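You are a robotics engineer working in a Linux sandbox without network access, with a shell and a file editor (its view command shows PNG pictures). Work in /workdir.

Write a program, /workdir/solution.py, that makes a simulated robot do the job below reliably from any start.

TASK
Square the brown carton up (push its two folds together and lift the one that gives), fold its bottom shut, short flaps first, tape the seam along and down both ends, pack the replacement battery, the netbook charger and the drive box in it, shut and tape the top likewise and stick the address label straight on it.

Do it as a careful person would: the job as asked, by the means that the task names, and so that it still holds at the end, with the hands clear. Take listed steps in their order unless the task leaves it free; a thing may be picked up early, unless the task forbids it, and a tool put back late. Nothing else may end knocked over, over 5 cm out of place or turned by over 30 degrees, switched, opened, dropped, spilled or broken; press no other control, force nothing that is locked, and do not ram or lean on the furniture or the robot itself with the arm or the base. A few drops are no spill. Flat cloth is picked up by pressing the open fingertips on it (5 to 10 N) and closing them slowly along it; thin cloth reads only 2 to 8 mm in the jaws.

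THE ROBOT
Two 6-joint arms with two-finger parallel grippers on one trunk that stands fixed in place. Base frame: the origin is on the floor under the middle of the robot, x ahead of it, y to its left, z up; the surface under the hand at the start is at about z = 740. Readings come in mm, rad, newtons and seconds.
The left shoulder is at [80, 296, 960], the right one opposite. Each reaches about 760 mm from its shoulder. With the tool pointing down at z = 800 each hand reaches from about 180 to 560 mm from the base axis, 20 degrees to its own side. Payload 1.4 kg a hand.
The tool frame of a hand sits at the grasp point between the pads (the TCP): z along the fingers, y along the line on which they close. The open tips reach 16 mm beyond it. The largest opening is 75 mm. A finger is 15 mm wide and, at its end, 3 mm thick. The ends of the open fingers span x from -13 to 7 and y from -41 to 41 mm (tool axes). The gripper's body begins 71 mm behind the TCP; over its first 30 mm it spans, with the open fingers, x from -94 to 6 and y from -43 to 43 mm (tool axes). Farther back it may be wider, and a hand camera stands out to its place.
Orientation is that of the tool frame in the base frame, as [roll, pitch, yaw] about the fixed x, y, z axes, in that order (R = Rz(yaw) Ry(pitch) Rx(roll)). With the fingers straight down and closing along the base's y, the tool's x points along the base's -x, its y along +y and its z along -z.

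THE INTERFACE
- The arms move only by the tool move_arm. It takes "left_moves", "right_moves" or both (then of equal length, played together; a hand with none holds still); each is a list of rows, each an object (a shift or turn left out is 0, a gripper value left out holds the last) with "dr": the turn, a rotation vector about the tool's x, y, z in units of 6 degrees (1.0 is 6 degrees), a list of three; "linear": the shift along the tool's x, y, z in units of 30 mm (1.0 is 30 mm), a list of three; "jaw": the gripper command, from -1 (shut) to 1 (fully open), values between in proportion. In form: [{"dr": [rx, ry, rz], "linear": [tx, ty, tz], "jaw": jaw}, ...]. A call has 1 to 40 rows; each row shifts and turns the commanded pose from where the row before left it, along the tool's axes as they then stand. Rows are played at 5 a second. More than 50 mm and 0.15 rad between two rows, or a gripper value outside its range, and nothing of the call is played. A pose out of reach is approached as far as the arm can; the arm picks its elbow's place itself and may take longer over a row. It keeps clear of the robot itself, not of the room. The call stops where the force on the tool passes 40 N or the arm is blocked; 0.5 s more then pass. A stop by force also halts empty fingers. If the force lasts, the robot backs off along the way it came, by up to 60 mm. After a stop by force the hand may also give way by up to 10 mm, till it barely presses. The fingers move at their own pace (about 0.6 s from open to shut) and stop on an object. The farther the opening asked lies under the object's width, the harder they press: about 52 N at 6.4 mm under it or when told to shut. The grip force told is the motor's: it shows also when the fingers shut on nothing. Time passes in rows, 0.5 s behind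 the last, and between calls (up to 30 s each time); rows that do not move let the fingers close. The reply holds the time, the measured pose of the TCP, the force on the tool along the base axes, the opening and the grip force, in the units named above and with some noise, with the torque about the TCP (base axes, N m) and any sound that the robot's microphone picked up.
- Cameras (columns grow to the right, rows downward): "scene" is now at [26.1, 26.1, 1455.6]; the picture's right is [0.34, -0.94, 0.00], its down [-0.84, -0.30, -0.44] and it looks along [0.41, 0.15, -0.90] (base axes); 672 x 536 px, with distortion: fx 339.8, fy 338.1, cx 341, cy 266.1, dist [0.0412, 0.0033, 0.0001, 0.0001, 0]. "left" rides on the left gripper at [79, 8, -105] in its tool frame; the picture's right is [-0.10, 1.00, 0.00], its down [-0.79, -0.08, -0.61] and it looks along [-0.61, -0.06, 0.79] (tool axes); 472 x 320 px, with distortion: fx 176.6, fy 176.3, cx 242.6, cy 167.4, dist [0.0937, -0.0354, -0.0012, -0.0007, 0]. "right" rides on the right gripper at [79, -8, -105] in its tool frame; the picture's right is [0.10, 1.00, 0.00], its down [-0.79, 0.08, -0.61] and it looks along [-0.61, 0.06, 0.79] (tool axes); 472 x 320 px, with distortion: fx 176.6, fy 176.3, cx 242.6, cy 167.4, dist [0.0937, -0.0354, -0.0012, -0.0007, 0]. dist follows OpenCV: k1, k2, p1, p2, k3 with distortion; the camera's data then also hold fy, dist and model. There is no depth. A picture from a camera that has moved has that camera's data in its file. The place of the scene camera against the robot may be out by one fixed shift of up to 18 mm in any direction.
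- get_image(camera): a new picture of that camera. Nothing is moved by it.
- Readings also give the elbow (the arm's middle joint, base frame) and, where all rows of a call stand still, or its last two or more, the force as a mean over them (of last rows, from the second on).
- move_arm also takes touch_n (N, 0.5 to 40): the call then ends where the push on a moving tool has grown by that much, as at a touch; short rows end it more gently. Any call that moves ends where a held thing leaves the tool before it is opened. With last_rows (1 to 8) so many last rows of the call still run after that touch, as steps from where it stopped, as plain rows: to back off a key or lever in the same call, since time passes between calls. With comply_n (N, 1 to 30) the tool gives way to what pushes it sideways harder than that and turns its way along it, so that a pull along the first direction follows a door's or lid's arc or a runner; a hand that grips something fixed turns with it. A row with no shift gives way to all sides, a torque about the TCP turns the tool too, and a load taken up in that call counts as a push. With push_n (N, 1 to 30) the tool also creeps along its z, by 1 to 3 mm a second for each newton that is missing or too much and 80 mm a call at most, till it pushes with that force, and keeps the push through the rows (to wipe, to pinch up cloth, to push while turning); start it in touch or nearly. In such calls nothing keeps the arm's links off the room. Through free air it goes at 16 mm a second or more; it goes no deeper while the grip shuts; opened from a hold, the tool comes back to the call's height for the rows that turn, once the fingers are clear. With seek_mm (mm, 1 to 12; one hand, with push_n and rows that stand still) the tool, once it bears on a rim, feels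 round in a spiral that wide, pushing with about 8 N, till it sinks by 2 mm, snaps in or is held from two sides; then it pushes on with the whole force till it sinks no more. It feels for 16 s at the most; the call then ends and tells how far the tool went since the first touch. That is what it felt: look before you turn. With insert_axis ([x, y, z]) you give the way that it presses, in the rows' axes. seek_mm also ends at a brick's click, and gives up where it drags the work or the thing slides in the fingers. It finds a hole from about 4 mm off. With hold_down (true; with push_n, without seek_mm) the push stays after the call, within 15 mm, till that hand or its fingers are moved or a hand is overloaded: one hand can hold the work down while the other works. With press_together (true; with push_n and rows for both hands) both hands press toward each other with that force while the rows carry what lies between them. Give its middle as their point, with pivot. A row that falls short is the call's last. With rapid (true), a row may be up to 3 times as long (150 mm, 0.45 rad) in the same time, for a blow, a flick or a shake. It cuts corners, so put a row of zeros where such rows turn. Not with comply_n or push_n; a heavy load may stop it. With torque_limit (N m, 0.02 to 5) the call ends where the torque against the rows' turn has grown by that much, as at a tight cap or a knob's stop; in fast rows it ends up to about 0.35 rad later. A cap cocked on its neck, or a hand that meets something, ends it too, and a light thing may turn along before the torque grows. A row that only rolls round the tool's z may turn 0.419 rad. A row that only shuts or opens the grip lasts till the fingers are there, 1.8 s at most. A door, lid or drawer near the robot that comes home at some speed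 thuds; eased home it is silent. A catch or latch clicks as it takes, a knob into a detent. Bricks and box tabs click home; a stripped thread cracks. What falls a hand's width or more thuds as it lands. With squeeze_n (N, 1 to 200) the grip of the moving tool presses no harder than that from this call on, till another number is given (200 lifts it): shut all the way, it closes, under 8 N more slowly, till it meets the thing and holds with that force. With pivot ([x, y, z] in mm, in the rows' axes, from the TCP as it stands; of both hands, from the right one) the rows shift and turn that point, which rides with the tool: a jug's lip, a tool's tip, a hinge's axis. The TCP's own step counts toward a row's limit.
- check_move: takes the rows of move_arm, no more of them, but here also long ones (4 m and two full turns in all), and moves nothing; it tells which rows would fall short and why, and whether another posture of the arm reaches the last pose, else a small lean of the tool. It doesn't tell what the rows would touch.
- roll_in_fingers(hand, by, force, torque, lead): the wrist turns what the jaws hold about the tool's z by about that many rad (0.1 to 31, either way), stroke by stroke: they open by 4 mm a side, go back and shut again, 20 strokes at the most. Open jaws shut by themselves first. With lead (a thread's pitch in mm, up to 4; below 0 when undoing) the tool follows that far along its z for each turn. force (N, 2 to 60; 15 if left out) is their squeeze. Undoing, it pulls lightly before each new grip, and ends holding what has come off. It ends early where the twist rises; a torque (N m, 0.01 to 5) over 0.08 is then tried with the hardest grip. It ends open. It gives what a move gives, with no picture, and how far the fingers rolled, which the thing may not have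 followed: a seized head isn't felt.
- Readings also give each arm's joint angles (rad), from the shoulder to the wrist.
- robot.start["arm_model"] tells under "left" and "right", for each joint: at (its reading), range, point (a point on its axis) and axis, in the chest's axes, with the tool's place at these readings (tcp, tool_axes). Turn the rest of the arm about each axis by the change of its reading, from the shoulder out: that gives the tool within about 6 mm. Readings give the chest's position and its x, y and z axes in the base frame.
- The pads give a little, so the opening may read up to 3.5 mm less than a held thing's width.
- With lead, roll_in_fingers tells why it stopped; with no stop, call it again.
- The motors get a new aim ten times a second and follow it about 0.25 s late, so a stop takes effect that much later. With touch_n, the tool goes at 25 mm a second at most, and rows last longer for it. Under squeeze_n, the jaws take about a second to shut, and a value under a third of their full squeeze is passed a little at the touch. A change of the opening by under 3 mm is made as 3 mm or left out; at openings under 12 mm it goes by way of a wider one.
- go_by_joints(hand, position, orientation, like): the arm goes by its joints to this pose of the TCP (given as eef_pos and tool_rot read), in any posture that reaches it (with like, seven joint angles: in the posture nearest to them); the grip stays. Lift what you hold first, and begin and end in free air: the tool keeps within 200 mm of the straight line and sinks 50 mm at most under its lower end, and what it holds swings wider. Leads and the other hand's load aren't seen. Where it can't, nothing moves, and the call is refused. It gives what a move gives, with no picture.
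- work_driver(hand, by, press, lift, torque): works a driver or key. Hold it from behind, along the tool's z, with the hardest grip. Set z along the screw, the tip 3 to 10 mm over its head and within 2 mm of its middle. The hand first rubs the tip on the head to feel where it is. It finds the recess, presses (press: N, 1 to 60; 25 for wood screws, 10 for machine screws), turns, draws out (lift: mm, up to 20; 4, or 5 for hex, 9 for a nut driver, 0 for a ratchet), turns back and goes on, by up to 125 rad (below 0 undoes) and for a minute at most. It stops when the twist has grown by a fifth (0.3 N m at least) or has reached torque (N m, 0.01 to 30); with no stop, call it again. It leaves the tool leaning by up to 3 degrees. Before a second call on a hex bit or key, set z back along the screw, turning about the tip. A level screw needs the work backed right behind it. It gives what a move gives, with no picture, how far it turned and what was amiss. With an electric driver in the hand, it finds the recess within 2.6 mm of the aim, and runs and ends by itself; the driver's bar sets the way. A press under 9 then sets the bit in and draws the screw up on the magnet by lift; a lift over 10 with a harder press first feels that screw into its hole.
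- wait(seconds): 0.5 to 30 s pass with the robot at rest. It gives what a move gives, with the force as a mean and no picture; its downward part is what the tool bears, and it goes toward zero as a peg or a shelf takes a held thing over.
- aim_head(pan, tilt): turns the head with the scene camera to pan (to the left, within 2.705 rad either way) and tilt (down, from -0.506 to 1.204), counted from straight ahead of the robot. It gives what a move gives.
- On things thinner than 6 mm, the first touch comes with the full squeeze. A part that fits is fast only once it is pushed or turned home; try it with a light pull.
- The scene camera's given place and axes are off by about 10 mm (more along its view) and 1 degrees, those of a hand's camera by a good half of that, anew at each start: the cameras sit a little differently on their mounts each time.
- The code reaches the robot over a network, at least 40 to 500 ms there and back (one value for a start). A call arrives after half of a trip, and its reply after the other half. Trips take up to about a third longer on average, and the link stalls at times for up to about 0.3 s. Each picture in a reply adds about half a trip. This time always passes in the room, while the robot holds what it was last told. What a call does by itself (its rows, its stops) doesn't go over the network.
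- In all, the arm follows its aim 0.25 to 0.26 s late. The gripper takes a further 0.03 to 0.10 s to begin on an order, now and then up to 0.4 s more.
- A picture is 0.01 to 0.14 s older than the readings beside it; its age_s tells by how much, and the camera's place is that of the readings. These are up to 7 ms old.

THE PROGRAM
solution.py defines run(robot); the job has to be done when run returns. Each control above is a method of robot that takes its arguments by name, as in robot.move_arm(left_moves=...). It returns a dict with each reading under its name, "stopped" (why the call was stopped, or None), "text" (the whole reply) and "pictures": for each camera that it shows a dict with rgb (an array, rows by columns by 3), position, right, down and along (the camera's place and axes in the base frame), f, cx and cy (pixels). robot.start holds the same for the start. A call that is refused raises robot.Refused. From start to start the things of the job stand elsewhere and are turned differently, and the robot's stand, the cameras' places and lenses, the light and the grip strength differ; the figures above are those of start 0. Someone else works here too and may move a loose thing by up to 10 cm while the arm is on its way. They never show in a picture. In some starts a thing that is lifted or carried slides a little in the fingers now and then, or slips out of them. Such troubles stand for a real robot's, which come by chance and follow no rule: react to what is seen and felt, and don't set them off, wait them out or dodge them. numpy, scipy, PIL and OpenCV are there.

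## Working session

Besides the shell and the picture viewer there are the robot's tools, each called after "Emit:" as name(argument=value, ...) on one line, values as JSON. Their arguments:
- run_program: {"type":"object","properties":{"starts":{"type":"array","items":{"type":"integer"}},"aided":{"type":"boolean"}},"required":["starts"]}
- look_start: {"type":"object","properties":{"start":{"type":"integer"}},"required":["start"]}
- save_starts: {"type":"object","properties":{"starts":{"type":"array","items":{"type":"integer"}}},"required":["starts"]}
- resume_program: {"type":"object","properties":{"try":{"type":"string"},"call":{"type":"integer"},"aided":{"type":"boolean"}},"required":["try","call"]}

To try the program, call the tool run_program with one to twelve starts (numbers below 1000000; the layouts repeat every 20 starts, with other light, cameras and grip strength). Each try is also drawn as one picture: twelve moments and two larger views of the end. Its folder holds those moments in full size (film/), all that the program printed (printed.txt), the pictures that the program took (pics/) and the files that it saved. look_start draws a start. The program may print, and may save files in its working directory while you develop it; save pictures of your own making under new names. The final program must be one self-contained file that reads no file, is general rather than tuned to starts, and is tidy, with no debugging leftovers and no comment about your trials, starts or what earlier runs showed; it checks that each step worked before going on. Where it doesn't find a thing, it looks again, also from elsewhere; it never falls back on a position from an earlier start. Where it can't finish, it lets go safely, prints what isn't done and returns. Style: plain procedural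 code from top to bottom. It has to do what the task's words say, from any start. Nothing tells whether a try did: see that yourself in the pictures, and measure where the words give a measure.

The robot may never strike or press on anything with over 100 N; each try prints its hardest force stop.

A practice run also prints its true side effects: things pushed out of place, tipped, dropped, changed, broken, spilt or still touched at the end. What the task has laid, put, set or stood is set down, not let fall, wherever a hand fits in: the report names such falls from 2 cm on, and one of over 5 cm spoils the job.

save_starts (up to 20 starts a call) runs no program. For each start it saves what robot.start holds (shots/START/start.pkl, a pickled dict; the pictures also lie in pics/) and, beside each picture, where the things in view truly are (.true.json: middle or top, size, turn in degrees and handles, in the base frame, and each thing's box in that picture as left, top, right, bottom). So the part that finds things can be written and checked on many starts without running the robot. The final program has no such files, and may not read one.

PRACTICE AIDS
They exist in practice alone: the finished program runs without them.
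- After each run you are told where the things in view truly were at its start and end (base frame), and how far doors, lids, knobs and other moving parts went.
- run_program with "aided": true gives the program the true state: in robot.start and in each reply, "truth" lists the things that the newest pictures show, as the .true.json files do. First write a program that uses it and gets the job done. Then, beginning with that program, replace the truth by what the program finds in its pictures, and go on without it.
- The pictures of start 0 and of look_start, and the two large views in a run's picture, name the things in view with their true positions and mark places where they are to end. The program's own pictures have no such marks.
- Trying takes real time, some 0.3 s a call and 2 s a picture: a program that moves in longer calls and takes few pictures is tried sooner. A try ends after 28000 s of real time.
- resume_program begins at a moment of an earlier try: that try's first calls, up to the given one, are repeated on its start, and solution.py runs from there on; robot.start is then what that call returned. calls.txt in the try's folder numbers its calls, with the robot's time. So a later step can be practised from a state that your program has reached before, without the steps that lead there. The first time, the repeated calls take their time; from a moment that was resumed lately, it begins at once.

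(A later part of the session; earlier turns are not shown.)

```bash
cd /workdir; cat src/kin.py src/motion.py src/things.py
```

```text
from contextlib import suppress
from types import SimpleNamespace

import cv2
import numpy as np
from scipy.ndimage import maximum_filter1d
from scipy.spatial.transform import Rotation as Rot

# ---------------------------------------------------------------- geometry and the arms' kinematics
# Lengths are in mm. A pose is (position, axes). Most functions also take stacks of their arguments.

X, Y, Z = np.eye(3)
SIDES = ("left", "right")
JOINT_LO = np.array([-2.583, -1.536, 0.035, -1.536, 0.035, -2.059])
JOINT_HI = np.array([3.019, 2.059, 3.054, 1.536, 3.107, 2.059])
TOOL0 = np.array([[0., 0, 1], [0, 1, 0], [-1, 0, 0]])


def vec(*a):
    return np.array(a, float)


def size(v):
    return np.linalg.norm(v, axis=-1)


def unit(v):
    return np.asarray(v, float) / size(v)[..., None]


def turn(axis, deg):
    v = unit(axis) * np.radians(deg)[..., None]
    return Rot.from_rotvec(v.reshape(-1, 3)).as_matrix().reshape(v.shape + (3,))


def rotvec(R):
    return Rot.from_matrix(R).as_rotvec()


def back(R):
    return np.swapaxes(R, -1, -2)


def apply(R, v):
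    return (R @ np.asarray(v, float)[..., None])[..., 0]


def axes_of(*columns):
    return np.stack(np.broadcast_arrays(*columns), -1)


def tool_axes(z, x):
    """Tool orientation with the fingers along z and the camera side as near to x as can be."""
    z = unit(z)
    x = unit(x - z * (x * z).sum(-1, keepdims=True))
    return axes_of(x, np.cross(z, x), z)


def stacked(poses):
    return np.array([p for p, _ in poses]), np.array([R for _, R in poses])


def picked(poses, k):
    return poses[0][k], poses[1][k]


def grid_of(*ranges):
    """Every combination of values from the ranges, one in each row."""
    return np.stack(np.meshgrid(*ranges, indexing="ij"), -1).reshape(-1, len(ranges)).astype(float)


def about(k, angle):
    """Rotation about the k-th axis, by an angle in rad."""
    i, j = (k + 1) % 3, (k + 2) % 3
    R = np.zeros(np.shape(angle) + (3, 3))
    R[..., k, k], R[..., i, i], R[..., j, i] = 1, np.cos(angle), np.sin(angle)
    R[..., j, j], R[..., i, j] = R[..., i, i], -R[..., j, i]
    return R


def wrap(a):
    return (a + np.pi) % (2 * np.pi) - np.pi


def forward(side, q):
    """TCP pose, and a point and the axis of each of the six joints."""
    s, q = 1 if side == "left" else -1, np.moveaxis(q, -1, 0)
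    R = about(2, -s * q[0])
    p = vec(60, 300 * s, 960) + 0 * R[..., 0]
    pts, axes = [p], [-s * R[..., 2]]
    for step, a in ((vec(20, 0, 0), q[1]), (vec(0, 0, 264), q[2] - np.pi / 2), (vec(245, 0, 60), q[3])):
        p, R = p + R @ step, R @ about(1, a)
        pts.append(p)
        axes.append(R[..., 1])
    p = p + R @ vec(74, 0, 0)
    axes.append(s * R[..., 2])
    R = R @ about(2, s * (q[4] - np.pi / 2))
    axes.append(-s * R[..., 0])
    R = R @ about(0, -s * q[5])
    return p + R @ vec(166.3, 0, -44), R @ TOOL0, np.stack(pts + [p, p], -2), np.stack(axes, -2)


def inverse(side, p, R):
    """Joint angles for a TCP pose and their least distance from a limit in rad (negative: out of reach)."""
    s = 1 if side == "left" else -1
    wx, wy, wz = np.moveaxis(p - R @ vec(44, 0, 166.3) - vec(60, 300 * s, 960), -1, 0)
    yaw = np.arctan2(wy, wx)
    H = about(2, -yaw) @ R @ TOOL0.T
    pitch = np.arctan2(-H[..., 2, 0], H[..., 0, 0])
    swing = np.arcsin(np.clip(H[..., 1, 0], -1, 1))
    K = back(about(1, pitch) @ about(2, swing)) @ H
    roll = np.arctan2(K[..., 2, 1], K[..., 1, 1])
    r, h = np.hypot(wx, wy) - 20 - 74 * np.cos(pitch), wz + 74 * np.sin(pitch)
    a, b, d = 264.0, np.hypot(245, 60), np.hypot(r, h)
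    bend = np.arccos(np.clip((d * d - a * a - b * b) / (2 * a * b), -1, 1))
    q2 = np.arctan2(r, h) - np.arctan2(b * np.sin(bend), a + b * np.cos(bend))
    q3 = bend + np.arctan2(60, 245)
    q = np.stack([-s * yaw, q2, q3, wrap(pitch - q2 - q3 + np.pi / 2), np.pi / 2 + s * swing, -s * roll], -1)
    return q, np.minimum(np.minimum(q - JOINT_LO, JOINT_HI - q).min(-1), (a + b - d) / 100)

# ---------------------------------------------------------------- moving the soft arms

STICTION = np.radians([0.35, 0.3, 0.38, 1.1, 0.88, 0.85])    # how far a joint's aim must lead it
GEAR_DRAG = np.radians([0, 0.15, 0.13, 0.3, 0.3, 0])         # and how much farther for each N m that it bears
LAG = vec(0, 0, 0, 1.1, 1.1, 1.1)                            # the wrist trails by this many rows
STIFFNESS = vec(80, 80, 80, 10, 10, 10)                      # N m / rad
FLEX = np.radians([0, 0.03, 0, 0.8, 0.8, 0.8])               # rad / N m, not seen by the readings

TIP = vec(0, 0, 16)                                          # between the fingertips, in the tool's axes
HAND_MIDDLE = vec(-38, 0, -110)

bot = SimpleNamespace(robot=None, reply=None, arms={}, scene_cal=np.zeros(6), table=None, home=None, fallen=set(), heard="", rips=np.zeros(3))


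class Trouble(Exception):
    """A step of the job did not work."""


def call(name, **args):
    reply = getattr(bot.robot, name)(**args)
    take_readings(reply)
    bot.heard += str(reply.get("heard", ""))
    return reply


def take_readings(reply):
    if "left_eef_pos" not in reply:
        return
    bot.reply = reply
    for arm in bot.arms.values():
        p = np.array(reply[arm.side + "_eef_pos"])
        R = Rot.from_euler("xyz", reply[arm.side + "_tool_rot"]).as_matrix()
        told = np.array(reply[arm.side + "_joint angles"])[[0, 1, 3, 4, 5, 6]]
        solved = inverse(arm.side, p, R)[0]
        arm.q = (told + solved) / 2 if np.abs(told - solved).max() < 0.006 else told
        arm.width = reply[arm.side + "_gripper_width"]
        arm.force = np.array(reply[arm.side + "_ft_force"])


def connect(robot):
    bot.robot = robot
    bot.arms = {side: SimpleNamespace(side=side, bias=np.zeros(6), drive=np.zeros(6), cal=np.zeros(15),
                                      load=None, held=None, holds=(), push=np.zeros(3), point=TIP, jaw=75.0) for side in SIDES}
    take_readings(robot.start)
    for arm in bot.arms.values():
        arm.aim = forward(arm.side, arm.q)[:2]
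        arm.goal = pose_of(arm)
    return bot.arms["left"], bot.arms["right"]


def joint_torques(arm, q, force, at):
    """Torques that a force at a tool point puts on the joints."""
    p, R, pts, axes = forward(arm.side, q)
    return (np.cross((p + R @ at)[..., None, :] - pts, force) * axes).sum(-1) / 1000


def outer_torques(arm, q, push):
    """Torques on the joints from what the hand carries and from what it pushes on."""
    torques = joint_torques(arm, q, -push, arm.point) if push.any() else np.zeros(6)
    return torques + joint_torques(arm, q, -Z * arm.load[0], arm.load[1]) if arm.load else torques


def flex(arm, q, push=None):
    own_weight = joint_torques(arm, q, -Z * 9.0, HAND_MIDDLE)
    return FLEX * (own_weight + outer_torques(arm, q, arm.push if push is None else push))


def true_pose(side, q, cal):
    p, R = forward(side, q + cal[:6])[:2]
    return p + cal[6:9], R


def pose_of(arm):
    """Where the hand truly is."""
    return true_pose(arm.side, arm.q + flex(arm, arm.q), arm.cal)


def joints_for(arm, p, R, push=None):
    """The readings at which the hand truly has this pose, and their distance from the limits."""
    q, margin = inverse(arm.side, p - arm.cal[6:9], R)
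    q = q - arm.cal[:6] - flex(arm, q, push)
    return q, np.minimum(np.where(margin > 0, margin + 0.1, margin), np.minimum(q - JOINT_LO, JOINT_HI - q).min(-1))


def extra_aim(arm, q, push):
    """How far the aim must lie off the joints to bear the load and to push with a force."""
    return -outer_torques(arm, q, push) / STIFFNESS


def stiction(arm, q, push):
    p, R, pts, axes = forward(arm.side, q)
    weights = ((10, pts[2], 2), (8, pts[3], 3), (9, p + R @ HAND_MIDDLE, 6))
    own = sum((np.cross(at - pts, -Z * newtons) * axes).sum(-1) / 1000 * (np.arange(6) < joints) for newtons, at, joints in weights)
    return STICTION + GEAR_DRAG * np.abs(own + outer_torques(arm, q, push))


def pose_at(arm, q):
    q = np.clip(q, JOINT_LO + 0.012, JOINT_HI - 0.012)
    q[2] = max(q[2], 0.36)
    return forward(arm.side, q)[:2]


def aims_for(arm, path, push):
    """For each pose of a path: the aim that makes up for load, friction and lag, the way each joint is driven, and an aim that just bears the load."""
    pushes = [arm.push + (push - arm.push) * min(1, (i + 1) / min(4, len(path))) for i in range(len(path))]
    qs = np.array([joints_for(arm, p, R, force)[0] for (p, R), force in zip(path, pushes)])
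    drive, last, aims = arm.drive.copy(), arm.q, []
    speed = np.diff(np.vstack([qs[:1], qs, qs[-1:]]), axis=0)
    for i, q in enumerate(qs):
        moving = np.abs(q - last) > 0.0017
        drive = np.where(moving, np.clip(drive + np.sign(q - last), -1, 1), drive)
        drive = np.where(~moving & (np.abs(drive) < 1) & (drive != arm.drive), np.sign(drive - arm.drive), drive)
        last = np.where(moving, q, last)
        bearing = q + arm.bias + extra_aim(arm, q, pushes[i])
        aims.append((pose_at(arm, bearing + drive * stiction(arm, q, pushes[i]) + LAG * (speed[i] + speed[i + 1]) / 2), drive, pose_at(arm, bearing)))
    return aims


def row_count(a, b):
    return int(max(1, np.ceil(np.linalg.norm(b[0] - a[0]) / 48), np.ceil(np.linalg.norm(rotvec(a[1].T @ b[1])) / 0.145)))


def blend(a, b, u):
    return a[0] + (b[0] - a[0]) * u, a[1] @ Rot.from_rotvec(rotvec(a[1].T @ b[1]) * u).as_matrix()


def row_between(a, b, jaw):
    return {"linear": (a[1].T @ (b[0] - a[0]) / 30).tolist(),
            "dr": (np.degrees(rotvec(a[1].T @ b[1])) / 6).tolist(), "jaw": float(np.clip(jaw / 37.5 - 1, -1, 1))}


def tell_aim(arm):
    """Give the robot a hand's aim anew. Tells whether it has kept it."""
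    try:
        return not call("go_by_joints", hand=arm.side, position=arm.aim[0].tolist(), like=bot.reply[arm.side + "_joint angles"],
                        orientation=Rot.from_matrix(arm.aim[1]).as_euler("xyz").tolist())["stopped"]
    except bot.robot.Refused:
        return False


def take_aim(arm, known):
    """Start afresh from where the hand is. Where the robot's aim is unknown, or the hand sags under a load, it is set anew."""
    arm.bias, arm.drive, arm.push = np.zeros(6), np.zeros(6), np.zeros(3)
    arm.aim = forward(arm.side, arm.q + extra_aim(arm, arm.q, arm.push))[:2]
    if arm.load or not known:
        tell_aim(arm)
    arm.goal = pose_of(arm)


def play(arms, rows, **options):
    """Play rows. Tells why they stopped or fell short, if they did; the hands then start afresh from where they are.

    The robot also takes a soft arm for blocked that has reached its goal under a load, and drops all aims; they are given again."""
    reply = call("move_arm", **rows, **options); leadlog(arms,reply)
    stopped = reply["stopped"] or next((reply[key] for key in reply if "out of reach" in key), None)
    ended_blocked = stopped and "blocked" in stopped and "row %d " % len(rows[arms[0].side + "_moves"]) in stopped
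    if ended_blocked and all(tell_aim(arm) for arm in bot.arms.values()) and all(lag(arm) < 25 for arm in arms):
        stopped = None; print('   benign',[(pose_of(a)[0]-a.goal[0]).round() for a in arms])
    for arm in () if not stopped else bot.arms.values() if reply["stopped"] else arms:
        take_aim(arm, reply["stopped"] and not ended_blocked)
    for arm in bot.arms.values():
        if arm.held and arm.width < arm.held.width - 9:
            raise Trouble("the %s slipped out of the hand" % dropped(arm))
    return stopped


def add_rows(rows, arms, aims, jaws):
    parts = max(row_count(arm.aim, aim) for arm, aim in zip(arms, aims))
    for arm, aim, jaw in zip(arms, aims, jaws):
        poses = [blend(arm.aim, aim, k / parts) for k in range(parts + 1)]
        rows.setdefault(arm.side + "_moves", []).extend(row_between(a, b, jaw) for a, b in zip(poses, poses[1:]))
        arm.aim = aim


def learn_bias(arm, q_before, aim, drive):
    """Keep what a move has shown of how far the aim must lie off the joints."""
    lead, band = inverse(arm.side, *aim)[0] - arm.q - extra_aim(arm, arm.q, arm.push), stiction(arm, arm.q, arm.push)
    driven = ((arm.q - q_before) * drive > 0.002) | ((joints_for(arm, *arm.goal)[0] - arm.q) * drive > 0.002)
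    arm.bias = np.where(driven, lead - drive * band, np.clip(arm.bias, lead - band, lead + band))


def follow(*moves, learn=True, rest=1, ramp=None, slack=False, **options):
    """Move hands along paths of true poses, a pose a row. Each move is (arm, path) or (arm, path, push). Tells why they stopped, if they did.

    The jaws go from the width ramp to their own. The robot takes an arm that ends far from its aim for blocked,
    so with slack, or under a load, a call ends with an aim that leaves the joints to their friction."""
    n = max(len(m[1]) for m in moves) + rest
    arms, paths = [m[0] for m in moves], [list(m[1]) + [m[1][-1]] * (n - len(m[1])) for m in moves]
    before, plans, rows = [arm.q for arm in arms], [], {}
    slack = slack or any(arm.load for arm in arms)
    for (arm, _, *push), path in zip(moves, paths):
        push = np.array(push[0], float) if push else arm.push
        plans.append(aims_for(arm, path, push))
        arm.push = push
    for i, steps in enumerate(zip(*plans)):
        jaws = [arm.jaw if ramp is None else np.interp(i, [-1, n - 1 - rest], [ramp, arm.jaw]) for arm in arms]
        add_rows(rows, arms, [step[0] for step in steps], jaws)
        if i < n - 1 and len(rows[arms[0].side + "_moves"]) < 31:
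            continue
        if slack:
            for k in (0, 0, 2):
                add_rows(rows, arms, [step[k] for step in steps], jaws)
        for arm, path in zip(arms, paths):
            arm.goal = path[i]
        stopped, rows = play(arms, rows, **options), {}
        if stopped:
            return stopped
    for arm, q, (aim, drive, _) in zip(arms, before, steps):
        arm.drive = drive * (not slack)
        if learn:
            learn_bias(arm, q, aim, drive)
    return None


def eased(n):
    u = np.arange(1, n + 1) / n
    return u * u * (3 - 2 * u) * 0.6 + u * 0.4


def line(a, b, step=20.0):
    """Poses from a to b, about step mm (or step / 300 rad) apart."""
    size = max(np.linalg.norm(b[0] - a[0]), 300 * np.linalg.norm(rotvec(a[1].T @ b[1])))
    return [blend(a, b, u) for u in eased(int(np.ceil(size / step)) + 1)]


def swing(arm, a, b, step=0.07):
    """Poses from a to b with the joints turning evenly."""
    qa, qb = (inverse(arm.side, p - arm.cal[6:9], R)[0] for p, R in (a, b))
    size = max(np.abs(qb - qa).max(), np.linalg.norm(b[0] - a[0]) / 350)
    poses = [forward(arm.side, qa + (qb - qa) * u)[:2] for u in eased(int(np.ceil(size / step)) + 1)]
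    return [(p + arm.cal[6:9], R) for p, R in poses]


def lag(arm):
    return size(pose_of(arm)[0] - arm.goal[0])


def miss(arm):
    p, R = pose_of(arm)
    return np.linalg.norm(p - arm.goal[0]) + 60 * np.linalg.norm(rotvec(R.T @ arm.goal[1]))


def settle(*arms, within=2.0):
    """Correct hands until they are at their goals. What is learnt from a hand that does not come nearer is dropped: it touches something."""
    before = [(arm.bias, miss(arm)) for arm in arms]
    for trial in range(4):
        off = [arm for arm, (_, was) in zip(arms, before) if within < miss(arm) and (not trial or miss(arm) < max(6, was * 0.8))]
        if not off or follow(*[(arm, [arm.goal]) for arm in off], rest=2):
            break
    for arm, (bias, was) in zip(arms, before):
        if miss(arm) > max(within, was * 0.8) and not bot.reply["stopped"]:
            arm.bias = bias


def go(arm, p, R=None, step=20.0, push=None, **options):
    path = line(arm.goal, (np.array(p, float), arm.goal[1] if R is None else R), step)
    return follow((arm, path) if push is None else (arm, path, push), **options)


def set_jaw(arm, width, **options):
    arm.jaw = width
    for _ in range(2):
        if not play([arm], {arm.side + "_moves": [row_between(arm.aim, arm.aim, width)] * 2}, **options):
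            break


def felt(arm):
    """The force with which the hand pushes at its working point, from how far its joints lag their aims."""
    lead = inverse(arm.side, *arm.aim)[0] - arm.q - arm.bias - extra_aim(arm, arm.q, np.zeros(3))
    lead = lead - arm.drive * stiction(arm, arm.q, arm.push)
    per_newton = np.column_stack([joint_torques(arm, arm.q, e, arm.point) for e in np.eye(3)]) / STIFFNESS[:, None]
    return np.linalg.lstsq(per_newton, lead, rcond=None)[0]

# ---------------------------------------------------------------- the things of the job
# A thing has a state (x, y, turn in degrees, then any angles of its own) and a model: a list of parts, or a
# function of those angles that gives one. A part is a box with rounded upright edges and a kind of look.

TABLE = 740.0
DARK, WHITE, CARD, RED, BLUE, PAPER, ROLL, UNSEEN = range(8)
HALF = vec(113, 73, 45.5)       # half the squared carton: along the seam, across it, along its walls
FLAP = 70.0
ITEMS = ("battery", "charger", "drive box")
things = {}


def part(middle, half, kind, bevel=0.5, axes=np.eye(3)):
    return np.array(middle, float), axes, np.array(half, float), kind, bevel


MODELS = {
    "battery": [part((0, 0, 9), (93.5, 22.6, 8.4), DARK, 2)],
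    "charger": [part((0, 0, 14), (45.5, 19.5, 12.6), DARK, 4)],
    "drive box": [part((0, 0, 11), (50, 28, 11), BLUE)],
    "feeder": [part((0, 5, 36.2), (60, 56, 36.2), DARK, 3), part((0, -25.2, 75), (38.4, 57.5, 0.2), WHITE)],
    "gun": [part((35.4, 9, 29.4), (53.4, 53.4, 24.4), ROLL, 53.4), part((35.2, 9.1, 54.4), (37.3, 37.3, 0.5), RED, 37.3),
            part((-89.2, -18, 29.9), (64.6, 10.1, 14.3), RED, 5), part((141, -50.3, 28), (11.7, 11.7, 27.5), DARK, 11.7),
            part((110, -33, 28), (28, 22, 27), UNSEEN, 15), part((-15, -5, 3), (30, 30, 3), UNSEEN, 10)],
    "leaflet": [part((0, -28, 133), (210, 149, 1), PAPER, 0.5, turn(X, 63))],
    "carton": [part((140.8, 0, 6.3), (109.8, 116.2, 5.8), CARD), part((-39.6, 0, 3.7), (70.7, 114.6, 3.5), CARD),
               part((30, 79.5, 12), (2.9, 33, 0.1), DARK), part((30, -80, 12), (2.9, 33, 0.1), DARK)],
}


def flap_axes(inward, angle):
    """The way a flap points when it is folded in by an angle, and the way it moves on."""
    c, s = np.cos(np.radians(angle)), np.sin(np.radians(angle))
    return Z * c + inward * s, inward * c - Z * s


DIM = vec(4, 111.5, 71.5, 67, 108, 72, 71, 70, 113)


def hinges(rim):
    """Middle and inward direction of the hinges of the two short and the two long upper flaps."""
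    return [(Z * (rim - DIM[0]) - way * DIM[1], way, 0) for way in (X, -X)] + [(Z * rim - way * DIM[2], way, 0) for way in (Y, -Y)]


def standing(state):
    """The opened carton on end: state is the height of its rim, the angles of its upper flaps and its skew."""
    rim, skew, parts = state[0], turn(Z, -state[5]), []
    for k, (hinge, inward, _) in enumerate(hinges(rim)):
        hinge, inward = (hinge, skew @ inward) if k < 2 else (skew @ hinge, inward)
        wall = 2 * (hinge[2] - rim + HALF[2])
        panels = [(hinge, *flap_axes(inward, state[1 + k]), DIM[5 + k // 2], DIM[3 + k // 2]), (hinge, -Z, inward, wall, DIM[7 + k // 2]),
                  (hinge - Z * wall, -Z, inward, DIM[5 + k // 2], DIM[3 + k // 2])]
        parts += [part(start + along * length / 2, (length / 2, half, 1.5), CARD, axes=axes_of(along, np.cross(face, along), face))
                  for start, along, face, length, half in panels[:2 + int(rim > 120)]]
    return parts


def lying(state):
    """The same carton on its side, with the flaps of its state toward -y and the middle of its lowest wall as its place."""
    shift, over = turn(Z, -state[5]) @ Y * 71.5 + Y * 1.5 - Z * (state[0] - HALF[2]), turn(X, 90)
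    return [(over @ (middle + shift), over @ axes, *rest) for middle, axes, *rest in standing(state)]


def taped(rim):
    return standing([rim, 90, 90, 90, 90, 0])


def new_thing(name, *state, model=None):
    things[name] = SimpleNamespace(name=name, state=vec(*state), model=model or MODELS[name], mirage=np.zeros(3))
    return things[name]


def frame_of(state):
    """The place on the table and the axes that a state stands for."""
    return state[..., :3] * vec(1, 1, 0) + Z * TABLE, about(2, np.radians(state[..., 2]))


def placed(state, pose):
    """A pose that is given in the frame of a state, in the base frame."""
    origin, axes = frame_of(state)
    return origin + apply(axes, pose[0]), axes @ pose[1]


def placed_balls(state, balls):
    origin, axes = frame_of(state)
    return with_radii(origin[..., None, :] + balls[:, :3] @ back(axes), balls[:, 3])


def with_radii(middles, radii):
    return np.concatenate([middles, np.broadcast_to(np.asarray(radii)[:, None], middles.shape[:-1] + (1,))], -1)


def parts_of(thing, state=None):
    state = thing.state if state is None else state
    origin, axes = frame_of(state)
    model = thing.model(state[3:]) if callable(thing.model) else thing.model
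    return [(origin + axes @ middle, axes @ own, *rest) for middle, own, *rest in model]


def balls_of(parts, spacing=28):
    """Points all over the surface of some parts, as balls without a radius."""
    balls = []
    for middle, axes, half, _, bevel in parts:
        grid = np.stack(np.meshgrid(*[np.linspace(-1, 1, int(2 * h / spacing) + 2) for h in half]), -1).reshape(-1, 3)
        grid = grid[np.abs(grid).max(1) == 1] * half
        core = np.clip(grid[:, :2], bevel - half[:2], half[:2] - bevel)
        grid[:, :2] = core + (grid[:, :2] - core) * (bevel / np.maximum(size(grid[:, :2] - core), bevel))[:, None]
        balls.append(np.c_[middle + grid @ axes.T, np.zeros(len(grid))])
    return np.vstack(balls)
```

```bash
cd /workdir; cp -r src src_dbg; cat src/room.py src/vision.py src/survey.py
```

```text
# ---------------------------------------------------------------- keeping clear of things

HAND = np.array([(-12, 22, -86, 26), (-12, -22, -86, 26), (-72, 22, -86, 26), (-72, -22, -86, 26), (-44, 0, -125, 36),
                 (20, 0, -128, 10), (48, 0, -124, 10), (90, 0, -112, 21)], float)     # balls: tool x, y, z, radius
FINGER = np.array([(0, 2, 10, 6), (-4, 3, -3, 8), (-10, 5, -20, 12), (-16, 8, -38, 16), (-10, 14, -58, 17),
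                   (-40, 10, -60, 15)], float)
CHEST = part((0, 0, 800), (163, 435, 63), UNSEEN)
SHOULDERS = np.array([(52, 300, 957, 71), (52, -300, 957, 71)], float)
NECK = part((0, 0, 1200), (45, 45, 300), UNSEEN, 30)
PARKED = vec(-0.95, 0.0, 1.25, 1.2, np.pi / 2, 0)
NOBODY = np.array([[0, 0, -999, 1.0]])


def hand_balls(jaw, holds=()):
    """Balls that cover the fingers (the first twelve), what they hold and the hand, in the tool's axes."""
    finger = FINGER + vec(0, jaw / 2, 0, 0)
    return np.vstack([finger, finger * vec(1, -1, 1, 1), np.reshape(holds, (-1, 4)), HAND])


def balls_at(pose, balls):
    return with_radii(pose[0][..., None, :] + balls[:, :3] @ back(pose[1]), balls[:, 3])


def body(arm, q, jaw=None, holds=None):
    """The balls of the hand, and then those of the arm."""
    p, R, pts, axes = forward(arm.side, q + arm.cal[:6])
    hand = hand_balls(arm.jaw if jaw is None else jaw, arm.holds if holds is None else holds)
    shoulder, elbow, wrist, knuckle = (pts[..., i, :] for i in (1, 2, 3, 4))
    along = (245 * (wrist - elbow) + 60 * np.cross(axes[..., 2, :], wrist - elbow)) / (245 ** 2 + 60 ** 2)
    links = [knuckle, knuckle + axes[..., 4, :] * (50 if arm.side == "left" else -50), elbow]
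    links += [wrist - along * d for d in range(0, 251, 50)] + [elbow + (shoulder - elbow) * u for u in (0.25, 0.5)]
    middles = np.concatenate([p[..., None, :] + hand[:, :3] @ back(R), np.stack(links, -2)], -2) + arm.cal[6:9]
    return with_radii(middles, np.r_[hand[:, 3], 40, 36, 55, [42] * 6, 45, 45])


def corner_gap(a, b):
    return np.where((a > 0) & (b > 0), np.sqrt(a * a + b * b), np.maximum(a, b))


def box_gap(balls, box):
    """Each ball's distance from a part."""
    x, y, z = np.moveaxis(np.abs((balls[..., :3] - box[0]) @ box[1]) - box[2], -1, 0)
    return corner_gap(corner_gap(x + box[4], y + box[4]) - box[4], z) - balls[..., 3]


def ball_gap(a, b):
    """Each of the balls a's distance from the nearest of the balls b."""
    square = (a[..., :3] ** 2).sum(-1)[..., None] + (b[..., :3] ** 2).sum(-1)[..., None, :] - 2 * a[..., :3] @ back(b[..., :3])
    return (np.sqrt(np.maximum(square, 0)) - b[..., None, :, 3]).min(-1) - a[..., 3]


def thing_gap(balls, thing, state=None):
    return np.min([box_gap(balls, piece) for piece in parts_of(thing, state)], axis=0)


def imagined(arm, **changes):
    return SimpleNamespace(**{**vars(arm), **changes})


def other(arm):
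    return bot.arms["right" if arm.side == "left" else "left"]


def gaps(balls, partner=NOBODY, skip=()):
    """Each ball's distance from the table, the things on it, the trunk and the other arm."""
    gap = np.minimum(np.minimum(box_gap(balls, CHEST), box_gap(balls, NECK)), ball_gap(balls, partner) - 25)
    if "table" not in skip:
        gap = np.minimum(gap, balls[..., 2] - balls[..., 3] - TABLE)
    for thing in things.values():
        if thing.name not in skip:
            gap = np.minimum(gap, thing_gap(balls, thing))
    return gap


def trunk_gap(arm, q, jaw=None):
    """How far the arm is from where the robot, which goes by its readings, would take it for touching the trunk."""
    jaw = arm.jaw if jaw is None else jaw
    balls = body(imagined(arm, cal=np.zeros(15)), q, jaw, [(-79, y, -60, 19) for y in (10 + jaw / 2, -10 - jaw / 2)])
    return np.minimum(box_gap(balls, CHEST).min(-1), ball_gap(balls[..., :24, :], SHOULDERS).min(-1))


def ease_of(arm, pose, touching=(), partner=None, jaw=None, without=()):
    """How comfortable poses are: the least of their clearance in mm and their joints' room.

    The fingers and what they hold may be at the things named in touching; those named in without don't count."""
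    q, margin = joints_for(arm, *pose)
    ease = np.array(np.degrees(margin) * 1.5 - 50 * (margin < 0))
    partner = body(other(arm), other(arm).q) if partner is None else partner
    near, clearance = 12 + len(arm.holds), []
    for batch in np.array_split(q[margin >= 0], 1 + np.sum(margin >= 0) // 400):
        balls = body(arm, batch, jaw)
        clearance.append(np.min([gaps(balls[:, :near], partner, touching + without).min(-1), gaps(balls[:, near:], partner, without).min(-1),
                                 trunk_gap(arm, batch, jaw) - 5], axis=0))
    ease[margin >= 0] = np.minimum(ease[margin >= 0], np.concatenate(clearance))
    return ease[()]


def pressing_ease(arm, pose, push):
    """How well the hand can push with a force: the robot refuses an aim that is near its chest or far from the hand."""
    q = joints_for(arm, *pose)[0]
    aim = q + extra_aim(arm, q, push)
    return np.minimum(trunk_gap(arm, aim, 30), 45 + 4 * size(push) - size(forward(arm.side, aim)[0] - forward(arm.side, q)[0]))


def joint_steps(vias, step):
    """Joint angles along straight legs from via to via, about step rad apart."""
    legs = []
    for a, b in zip(vias, vias[1:]):
        length = np.abs((b - a) * vec(1.5, 1.5, 1.2, 1, 1, 0.7)).max()
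        legs.append(a + (b - a) * eased(int(np.ceil(length / step)) + 1)[:, None])
    return np.vstack(legs)


def wrist_reach(q):
    """How far the wrist lies ahead of the shoulder's upright axis; the arm can't follow a pose across it."""
    return forward("left", q * vec(0, 1, 1, 1, 1, 1))[2][..., 4, 0] - 60


def route(arm, goal, want=30.0):
    """Joint angles along a way to the goal angles that keeps clear, or None."""
    start = joints_for(arm, *arm.goal)[0]
    partner = body(other(arm), other(arm).q)

    def clearance(q):
        return np.concatenate([gaps(body(arm, q), partner), trunk_gap(arm, q)[..., None]], -1)

    def lifted(q):
        p, R = forward(arm.side, q)[:2]
        return inverse(arm.side, p + chance.uniform((-20, -30, 20), (60, 30, 140)), R)[0]

    ends = [(q, clearance(q)) for q in (start, goal)]
    chance, up = np.random.default_rng(0), vec(0, -0.3, -0.1, 0.1, 0, 0)
    lowest = np.maximum(JOINT_LO + 0.1, vec(-9, -9, 0.45, -9, -9, -9))
    least, best = np.inf, None
    for trial in range(600):
        if trial == 0:
            vias = []
        elif trial < 8:
            vias = [(start + goal) / 2 + up * trial / 2] if trial % 2 else [start + up * trial / 3, goal + up * trial / 3]
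        elif trial % 6 == 3:
            vias = [lifted(start), lifted(goal)]
            vias.insert(1, (vias[0] + vias[1]) / 2 + up * chance.uniform(0, 2))
        elif trial % 3 == 2 and len(best) > 2:
            vias = [q + chance.normal(0, 0.12, 6) for q in best[1:-1]]
        else:
            vias = [start + (goal - start) * u + up * chance.uniform(0, 2) + chance.normal(0, min(0.15 + trial / 400, 0.7), 6)
                    for u in ((0.5,), (0.15, 0.85))[trial % 2]]
        vias = [start] + [np.clip(q, lowest, JOINT_HI - 0.1) for q in vias] + [goal]
        qs = joint_steps(vias, 0.09)
        allowed = np.minimum(*[gap - 3 + 25 * np.abs(qs - q).max(1)[:, None] for q, gap in ends])
        lack = max((np.minimum(allowed, want) - clearance(qs)).max(), 100 - wrist_reach(qs).min())
        if lack < least:
            least, best = lack, vias
        if least <= trial / 25 and least < want - 8:
            return joint_steps(best, 0.085)
    return None


def travel(arm, pose):
    """Take a hand through free air to a pose. If it ends far from its aim, the robot's aim is no longer the one assumed."""
    goal, margin = joints_for(arm, *pose)
    for trial in range(3):
        qs = route(arm, np.clip(goal, JOINT_LO + 0.02, JOINT_HI - 0.02)) if margin > -0.07 else None
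        if qs is None:
            raise Trouble("the %s arm finds no free way" % arm.side)
        stopped = follow((arm, list(zip(*true_pose(arm.side, qs + flex(arm, qs), arm.cal))), np.zeros(3)))
        if not stopped and (np.abs(arm.bias).max() < 0.05 or trial):
            return
        if bot.reply["stopped"]:
            break
        if not stopped:
            take_aim(arm, False)
    raise Trouble("the %s arm was stopped on its way: %s" % (arm.side, stopped))


def park(*arms):
    for arm in arms:
        if np.abs(arm.q - PARKED).max() > 0.15:
            travel(arm, true_pose(arm.side, PARKED, arm.cal))

# ---------------------------------------------------------------- seeing

# How brightness, green / blue and red / green change from a part of each kind to what lies round it.
CONTRAST = np.array([(1.2, 0.6, 0.6), (-1.3, 0, 0), (0.8, 11, -18), (0.2, 0.6, -2), (0, 1.8, -0.5), (-2.5, 1.5, 0), (0, -1, -4.5)])


def view_from(reply, camera):
    picture = reply["pictures"][camera]
    rgb = cv2.GaussianBlur(picture["rgb"].astype(np.float32), (0, 0), 0.7) + 8
    view = SimpleNamespace(
        camera=camera, f=vec(picture["f"], picture.get("fy", picture["f"])), c=vec(picture["cx"], picture["cy"]),
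        dist=np.array(picture.get("dist", [0.0] * 5)), position=np.array(picture["position"], float),
        axes=Rot.from_matrix(axes_of(picture["right"], picture["down"], picture["along"])).as_matrix(),
        colours=np.dstack([rgb.mean(2), np.log(rgb[..., 1] / rgb[..., 2]), np.log(rgb[..., 0] / rgb[..., 1])]),
        arms={side: (arm.q + flex(arm, arm.q), arm.width) for side, arm in bot.arms.items()}, nudge=np.zeros(6))
    if camera in SIDES:
        p, R = forward(camera, bot.arms[camera].q)[:2]
        view.position, view.axes = (view.position - p) @ R, R.T @ view.axes
    return view


def look(camera):
    call("wait", seconds=0.5)
    return view_from(call("get_image", camera=camera), camera)


def shifted(pose, by):
    return pose[0] + by[:3], Rot.from_rotvec(by[3:]).as_matrix() @ pose[1]


def camera_pose(view):
    if view.camera == "scene":
        return shifted((view.position, view.axes), bot.scene_cal + view.nudge)
    cal = bot.arms[view.camera].cal
    p, R = true_pose(view.camera, view.arms[view.camera][0], cal)
    position, axes = shifted((view.position, view.axes), cal[9:])
    return shifted((p + R @ position, R @ axes), view.nudge)


def project(view, pose, points):
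    d = (points - pose[0]) @ pose[1]
    x, y = np.moveaxis(d[..., :2] / np.maximum(d[..., 2:], 1e-3), -1, 0)
    k1, k2, p1, p2, k3 = view.dist
    r2 = np.minimum(x * x + y * y, 3.0)
    g = 1 + r2 * (k1 + r2 * (k2 + r2 * k3))
    bent = np.stack([x * g + 2 * p1 * x * y + p2 * (r2 + 2 * x * x), y * g + p1 * (r2 + 2 * y * y) + 2 * p2 * x * y], -1)
    return np.where(x[..., None] ** 2 + y[..., None] ** 2 < 4, view.c + view.f * bent, -99)


def sample(image, pixels, blank=0):
    at = pixels.reshape(-1, 2).astype(np.float32)
    padded = np.resize(at, (len(at) // 1000 + 1, 1000, 2))
    values = cv2.remap(image, padded, None, cv2.INTER_LINEAR, borderValue=blank)
    return values.reshape((-1,) + image.shape[2:])[:len(at)].reshape(pixels.shape[:-1] + image.shape[2:])


def hit_distance(eye, rays, box):
    """How far along unit rays a box is met (infinite where it is not)."""
    start, way = (eye - box[0]) @ box[1], rays @ box[1] + 1e-9
    a, b = (-box[2] - start) / way, (box[2] - start) / way
    enter, leave = np.minimum(a, b).max(-1), np.maximum(a, b).min(-1)
    return np.where((enter < leave) & (leave > 0), enter, np.inf)


def open_pixels(view):
    """1 where the robot itself is not in the picture, else 0."""
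    rows, columns = view.colours.shape[:2]
    grid = np.dstack(np.meshgrid(np.arange(1.5, columns, 4), np.arange(1.5, rows, 4)))
    flat = cv2.undistortPoints(((grid - view.c) / view.f).reshape(-1, 1, 2), np.eye(3), view.dist)[:, 0]
    eye, axes = camera_pose(view)
    rays = unit(np.c_[flat, np.ones(len(flat))]) @ axes.T
    balls = np.vstack([body(bot.arms[side], q, width, holds=()) for side, (q, width) in view.arms.items()])
    to = balls[:, :3] - eye
    balls, to = balls[size(to) > balls[:, 3] + 25], to[size(to) > balls[:, 3] + 25]
    clear = (rays @ to.T < np.sqrt(size(to) ** 2 - (balls[:, 3] + 2) ** 2)).all(1) & np.isinf(hit_distance(eye, rays, CHEST))
    mask = cv2.resize(clear.reshape(grid.shape[:2]).astype(np.float32), (columns, rows))
    return cv2.erode(mask, np.ones((7, 7)), borderValue=0)


def silhouette(piece, eye, spacing):
    """Points round a part as it is seen from the eye, with the outward direction at each."""
    middle, axes, half, _, bevel = piece
    a = np.radians(np.arange(5.625, 360, 11.25))
    ring = np.c_[np.cos(a), np.sin(a)] * bevel + np.sign(np.c_[np.cos(a), np.sin(a)]) * (half[:2] - bevel)
    corners = middle + np.vstack([np.c_[ring, np.full(len(a), z)] for z in (-half[2], half[2])]) @ axes.T
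    d = (corners - eye) @ tool_axes(middle - eye, vec(0.6, 0.7, 0.3))
    hull = cv2.convexHull((1000 * d[:, :2] / np.maximum(d[:, 2:], 1)).astype(np.float32), returnPoints=False)[:, 0]
    start, edge = corners[hull], corners[np.roll(hull, -1)] - corners[hull]
    ends = np.cumsum(size(edge))
    at = np.arange(spacing / 2, ends[-1], spacing)
    i = np.searchsorted(ends, at)
    points = start[i] + edge[i] * (1 - (ends[i] - at) / size(edge[i]))[:, None]
    outward = unit(np.cross(edge[i], points - eye))
    return points, outward * np.sign(((points - middle) * outward).sum(1))[:, None]


def outline(parts, eye, spacing, others=(), inner=False):
    """Visible edge points of a thing's parts: the points, their outward directions and the number of their part.

    Edges of card that are seen against other card count only if inner is set; then it is also told which these are."""
    points, outward = zip(*[silhouette(piece, eye, spacing) for piece in parts])
    number = np.repeat(np.arange(len(parts)), [len(p) for p in points])
    points, outward = np.vstack(points), np.vstack(outward)
    kinds, faces = (np.array([piece[i] for piece in parts])[number] for i in (3, 1))
    rays, far = unit(points + 4 * outward - eye), size(points - eye)
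    keep, within = kinds != UNSEEN, np.zeros(len(points), bool)
    for k, piece in enumerate(list(parts) + list(others)):
        met = hit_distance(eye, rays, (piece[0], piece[1], piece[2] - piece[4] * vec(0.12, 0.12, 0)))
        met[number == k] = np.inf
        flush = (np.abs(faces[:, :, 2] @ piece[1][:, 2]) > 0.95) & (met < far + 25)
        alike = (kinds == piece[3]) & np.isfinite(met)
        keep &= np.where(alike, inner & (kinds == CARD) & ~flush & (met > far - 5), met > far - 1)
        within |= alike
    return (points[keep], outward[keep], number[keep], within[keep])[:3 + inner]


def contrast(view, pose, parts, points, outward, number, mask, wood=None):
    """How much the picture looks like an edge at each point, from -1 to 1, and how far the point is in view."""
    narrow = np.array([piece[2][:2].min() for piece in parts])[number, None]
    depth = np.minimum(narrow, 5 + narrow / 14)
    inside, outside = project(view, pose, points - outward * depth), project(view, pose, points + outward * np.maximum(depth, 6))
    inner, outer = sample(view.colours, inside, 1), sample(view.colours, outside, 1)
    weights, seen = CONTRAST[[parts[k][3] for k in number]], sample(mask, inside)
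    fits = [np.clip((differ(inner, around) * weights).sum(-1), -1, 1) for around in (outer, outer if wood is None else wood)]
    return (fits[0] + fits[1]) / 2 * seen, seen


def differ(inner, outer):
    change = outer - inner
    change[..., 0] = np.log(np.maximum(outer[..., 0], 1) / np.maximum(inner[..., 0], 1))
    return change


def wood_colour(view, pose, mask):
    pixels = project(view, pose, np.dstack(np.meshgrid(np.arange(250, 620, 10.0), np.arange(-500, 280, 10.0), TABLE)).reshape(-1, 3))
    pixels = pixels[sample(mask, pixels) > 0.99]
    return np.median(sample(view.colours, pixels), axis=0) if len(pixels) > 600 else None


def other_parts(thing):
    return [piece for t in things.values() if t is not thing for piece in parts_of(t)]


def search(view, thing, xs, ys, yaws):
    """Put the thing at that place within the ranges where the picture fits it best, and tell how well."""
    pose, mask, best = camera_pose(view), open_pixels(view), (-1.0, thing.state)
    for piece in other_parts(thing):
        cv2.fillConvexPoly(mask, project(view, pose, silhouette(piece, pose[0], 5)[0]).round().astype(np.int32), 0)
    wood = wood_colour(view, pose, mask)
    tiles = [np.array_split(np.arange(*span, 5.0), np.ceil((span[1] - span[0]) / 170)) for span in (xs, ys)]
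    for tile in [np.dstack(np.meshgrid(x, y, 0.0)).reshape(-1, 3) for x in tiles[0] for y in tiles[1]]:
        middle = tile.mean(0)
        for yaw in yaws:
            parts = parts_of(thing, np.r_[middle[:2], yaw, thing.state[3:]])
            points, outward, number = outline(parts, pose[0], max(p[2].max() for p in parts) / 5)
            fit, seen = contrast(view, pose, parts, points + (tile - middle)[:, None], outward, number, mask, wood)
            score = fit.sum(1) / np.maximum(seen.sum(1), 0.7 * len(points))
            score[on_table(parts[0][0] + tile - middle) < parts[0][2][:2].min() / 2 - 20] = -1
            if score.max() > best[0]:
                best = score.max(), np.r_[tile[score.argmax(), :2], yaw, thing.state[3:]]
    thing.state = best[1]
    return best[0]


def edge_marks(view, thing, mask, reach):
    """Where the picture shows the thing's edges, looking up to reach pixels from where they should be."""
    pose, parts = camera_pose(view), parts_of(thing)
    spacing = 4.5 * size(parts[0][0] - pose[0]) / view.f[0]
    edges = outline(parts, pose[0], spacing, other_parts(thing), True)
    points, outward, number, within = (one[sample(mask, project(view, pose, edges[0])) > 0.99] for one in edges)
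    pixels = project(view, pose, points)
    along = unit(project(view, pose, points + unit(np.cross(outward, points - pose[0]))) - pixels)
    normal = along[:, ::-1] * vec(1, -1)
    normal *= np.sign(((project(view, pose, points + outward) - pixels) * normal).sum(1))[:, None]
    offsets = np.arange(-reach - 1, reach + 2)
    profile = sum(sample(view.colours, (pixels + k * along)[:, None] + offsets[:, None] * normal[:, None], 1) for k in (-1.5, 0, 1.5)) / 3
    change = profile[:, 2:] - profile[:, :-2]
    change[..., 0] /= maximum_filter1d(profile[..., 0], 9, axis=1)[:, 1:-1] + 1
    strength = (change * CONTRAST[[parts[k][3] for k in number], None].reshape(-1, 1, 3)).sum(-1)
    card = np.array([parts[k][3] == CARD for k in number], bool)
    strength[card] = np.maximum(strength[card] * ~within[card, None], 1.3 * np.abs(change[card, :, 0]))
    peak = np.pad((strength[:, 1:-1] >= strength[:, :-2]) & (strength[:, 1:-1] >= strength[:, 2:]), ((0, 0), (1, 1)))
    k = np.clip((peak * strength * np.exp(-(offsets[1:-1] / reach) ** 2)).argmax(1), 1, 2 * reach - 1)
    before, top, after = (strength[np.arange(len(k)), k + i] for i in (-1, 0, 1))
    shift = k - reach + np.clip((before - after) / np.minimum(2 * (before - 2 * top + after), -1e-6), -1, 1)
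    weight = np.clip((top - 0.08) / 0.25, 0, 1) * peak[np.arange(len(k)), k]
    own = np.array([(point - parts[k][0]) @ parts[k][1] for point, k in zip(points, number)]).reshape(-1, 3)
    return SimpleNamespace(own=own, number=number, pixels=pixels + shift[:, None] * normal, normal=normal, weight=weight)


def edge_errors(view, pose, parts, marks):
    middles, axes = (np.array([p[i] for p in parts])[marks.number] for i in (0, 1))
    return ((project(view, pose, middles + apply(axes, marks.own)) - marks.pixels) * marks.normal).sum(1)


def adjust(views, shown, free, reaches=(6, 4, 3), more=list):
    """Change the free arrays till the edges of the shown things lie where the views have them.

    Each entry of free is (array, expected values, their spread); more gives further errors to make small.
    Tells the share of edges that fit in each view."""
    expected, spread = (np.concatenate([np.broadcast_to(f[i], f[0].shape) for f in free]) for i in (1, 2))

    def errors(x):
        for (array, _, _), values in zip(free, np.split(expected + x * spread, np.cumsum([len(f[0]) for f in free]))):
            array[:] = values
        parts = [parts_of(thing) for thing in shown]
        return [np.concatenate([edge_errors(view, pose, p, m) for p, m in zip(parts, row)])
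                for view, pose, row in zip(views, map(camera_pose, views), marks)] + [np.ravel(more())]

    x = (np.concatenate([f[0] for f in free]) - expected) / spread
    for reach in reaches:
        marks = [[edge_marks(view, thing, mask, reach) for thing in shown] for view, mask in zip(views, map(open_pixels, views))]
        weights = [np.concatenate([m.weight for m in row]) for row in marks] + [np.full(np.size(more()), 30.0)]
        e = np.concatenate(errors(x))
        slope = np.column_stack([(np.concatenate(errors(x + 1e-3 * step)) - e) / 1e-3 for step in np.eye(len(x))])
        change = np.zeros(len(x))
        for scale in np.geomspace(reach, max(0.5, reach / 6), 8):
            w = np.concatenate(weights) / (1 + ((e + slope @ change) / scale) ** 2)
            change = -np.linalg.solve(slope.T @ (slope * w[:, None]) + np.eye(len(x)), slope.T @ (e * w) + x)
        x = x + change
        left = errors(x)
    return [((np.abs(e) < 1) & (w > 0.2)).sum() / max(len(e), 20) for e, w in zip(left[:-1], weights)]

# ---------------------------------------------------------------- getting to know the table and the arms

# Where each thing may lie at the start: the ranges of x and y, and the turns to try.
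PLACES = {"leaflet": ((640, 950), (-80, 380), range(-102, -77, 3)),
          "feeder": ((450, 830), (-420, 120), range(-132, -47, 7)),
          "gun": ((280, 660), (-640, -160), range(-35, 46, 5)),
          "carton": ((180, 580), (-240, 200), range(-126, -53, 3)),
          "drive box": ((170, 730), (-300, 520), range(0, 180, 12)),
          "battery": ((170, 730), (-300, 520), range(0, 180, 6)),
          "charger": ((170, 730), (-300, 520), range(0, 180, 12))}
MOUNT = {side: (vec(79, 8 * s, -105), axes_of(vec(-0.10 * s, 1, 0), vec(-0.79, -0.08 * s, -0.61), vec(-0.61, -0.06 * s, 0.79)))
         for side, s in zip(SIDES, (1, -1))}
APEXES = np.array([(5.5, 39.5, 16), (5.5, -39.5, 16)])       # the open fingertips as a hand's camera sees them
ARM_SPREAD = np.r_[np.radians([1, 1, 1.2, 3, 1.5, 1.5]), 8, 8, 6, 6, 6, 6, np.radians([0.7, 0.7, 0.7])]
SCENE_SPREAD = np.r_[13, 13, 13, np.radians([1, 1, 1])]
NUDGE_SPREAD = np.r_[0.7, 0.7, 0.7, np.radians([0.12, 0.12, 0.12])]


def find_all():
    """Find every thing in the scene picture, turning the head for those that don't show."""
    found = []
    for pan, tilt in ((0, 1.0), (0.35, 0.9), (-0.35, 0.9), (0, 0.75)):
        call("aim_head", pan=pan, tilt=tilt)
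        view = look("scene")
        bot.table = bot.table or table_edges(view)
        for name in [name for name in PLACES if name not in found]:
            thing = new_thing(name, 0, 0, 0)
            if search(view, thing, *PLACES[name]) > 0.42:
                adjust([view], [thing], [(thing.state, thing.state.copy(), 15.0)])
                found.append(name)
            else:
                del things[name]
        if len(found) == len(PLACES):
            if pan or tilt != 1.0:
                call("aim_head", pan=0, tilt=1.0)
                view = look("scene")
            return view
    raise Trouble("not found: " + ", ".join(name for name in PLACES if name not in found))


def in_sight(arm, pose, targets):
    """Which targets the hand's camera sees from each pose, past the fingers, and how far away they are."""
    (p, R), (position, axes) = pose, MOUNT[arm.side]
    d = (targets - (p + R @ position)[..., None, :]) @ (R @ axes)
    u, v = np.abs(d[..., 0]) / np.maximum(d[..., 2], 1), d[..., 1] / np.maximum(d[..., 2], 1)
    return (u < 1.05) & (v > -0.75) & ((v < -0.05) | ((u > 0.35 + v * 1.1) & (v < 0.6))), size(d)


def survey_poses(arm, targets, count):
    """Poses that differ much in their joint angles and that all show many of the targets."""
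    q = np.random.default_rng(1).uniform([-0.3, -0.1, 0.6, -0.3, 0.6, -1.8], [1.3, 1.1, 2.1, 1.4, 2.55, 1.8], (12000, 6))
    p, R = true_pose(arm.side, q, arm.cal)
    seen, far = in_sight(arm, (p, R), targets)
    worth = (seen * np.minimum(1, 330 / far)).sum(1) * (ease_of(arm, (p, R)) > 40) * (p[:, 2] > 850)
    best = np.argsort(-worth)[:250]
    chosen = [best[0]]
    while len(chosen) < count:
        apart = size((q[best, None] - q[chosen]) * vec(2, 2, 2, 1.5, 1.5, 0.7)).min(1)
        chosen.append(best[np.argmax(apart * worth[best])])
    order = [chosen.pop(0)]
    while chosen:
        order.append(chosen.pop(int(np.argmin(size(q[chosen] - q[order[-1]])))))
    return list(zip(p[order], R[order]))


def align(view):
    """Nudge a hand's view so that the things lie where its picture has them."""
    (eye, axes), mask = camera_pose(view), open_pixels(view)
    sweep = np.radians(np.arange(-8, 8.1, 1.0))
    turns = np.stack(np.meshgrid(sweep, sweep, sweep[2::3]), -1).reshape(-1, 3) @ axes.T
    score = 0
    for thing in things.values():
        parts = parts_of(thing)
        points, outward, number = outline(parts, eye, max(p[2].max() for p in parts) / 5, other_parts(thing))
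        points = eye + (points - eye) @ Rot.from_rotvec(turns).as_matrix()
        score = score + (contrast(view, (eye, axes), parts, points, outward, number, mask)[0]).sum(1)
    view.nudge[3:] = turns[np.argmax(score)]
    adjust([view], list(things.values()), [(view.nudge, view.nudge.copy(), vec(12, 12, 12, 0.04, 0.04, 0.04))], (8, 6, 4, 3))


def apex_pixels(view):
    return project(view, shifted((view.position, view.axes), bot.arms[view.camera].cal[9:]), APEXES)


def seen_apexes(views):
    """Where several pictures of one hand's camera show its open fingertips."""
    bright = np.percentile([view.colours[..., 0] for view in views], 85, axis=0).astype(np.float32)
    found = []
    for at in apex_pixels(views[0]):
        grid = at + np.dstack(np.meshgrid(*[np.arange(-10, 10.1, 0.25)] * 2))
        patch = sample(bright, grid)
        labels = cv2.connectedComponents((patch < (patch.min() + np.median(patch[:40])) / 2).astype(np.uint8))[1]
        finger = grid[labels == labels[-1, patch[-1].argmin()]]
        found.append(finger[finger[:, 1] < finger[:, 1].min() + 3].mean(0))
    return np.array(found)


def calibrate(scene, series):
    """Work out the true places of the cameras, the hands and the things together, from a series of views by each hand."""
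    views, shown = [scene] + sum(series, []), list(things.values())
    for view in views[1:]:
        align(view)
    free = [(bot.scene_cal, 0, SCENE_SPREAD)] + [(arm.cal, 0, ARM_SPREAD) for arm in bot.arms.values()]
    free += [(thing.state, thing.state.copy(), 30.0) for thing in shown] + [(view.nudge, 0, NUDGE_SPREAD) for view in views[1:]]
    adjust(views, shown, free, (4, 5, 4))
    apexes = np.array([seen_apexes(one) for one in series])
    return adjust(views, shown, free, (4, 3), lambda: apexes - [apex_pixels(one[0]) for one in series])


def table_edges(view):
    """The x of the table's near edge and the y of its left edge, as far as the picture shows its wood."""
    pose, mask = camera_pose(view), open_pixels(view)
    xs, ys = np.arange(150, 620, 5.0), np.arange(600, -500, -5.0)
    pixels = project(view, pose, np.dstack(np.meshgrid(xs, ys, TABLE)))
    change = differ(sample(view.colours, pixels, 1), wood_colour(view, pose, mask))
    wood = (np.abs(change) < vec(0.6, 0.25, 0.12)).all(-1) & (sample(mask, pixels) > 0.99)
    wood = cv2.morphologyEx(wood.astype(np.uint8), cv2.MORPH_OPEN, np.ones((5, 5)))
    return np.percentile(xs[wood.argmax(1)[wood.any(1)]], 35), np.percentile(ys[wood.argmax(0)[wood.any(0)]], 65)


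def on_table(points):
    """How far from the table's edges points lie."""
    return np.minimum(points[..., 0] - bot.table[0], bot.table[1] - points[..., 1])


def survey():
    new_thing("all", 0, 0, 0, model=[part((450, 0, 0), (400, 700, 85), UNSEEN), part((800, 150, 133), (190, 300, 133), UNSEEN)])
    park(*bot.arms.values())
    del things["all"]
    scene, series = find_all(), []
    targets = [parts_of(things[name])[0][0] for name in ITEMS + ("feeder", "gun")] * 2
    origin, axes = frame_of(things["carton"].state)
    targets += [origin + axes @ vec(x, y, 5) for x in (-110, 250) for y in (-110, 110)]
    for arm in bot.arms.values():
        series.append([])
        for pose in survey_poses(arm, np.array(targets), 9):
            travel(arm, pose)
            series[-1].append(look(arm.side))
        park(arm)
    if np.median(calibrate(scene, series)) < 0.4:
        raise Trouble("the cameras' pictures don't agree")
    for arm in bot.arms.values():
        arm.goal, arm.bias = pose_of(arm), np.zeros(6)
    bot.table = table_edges(scene)
```

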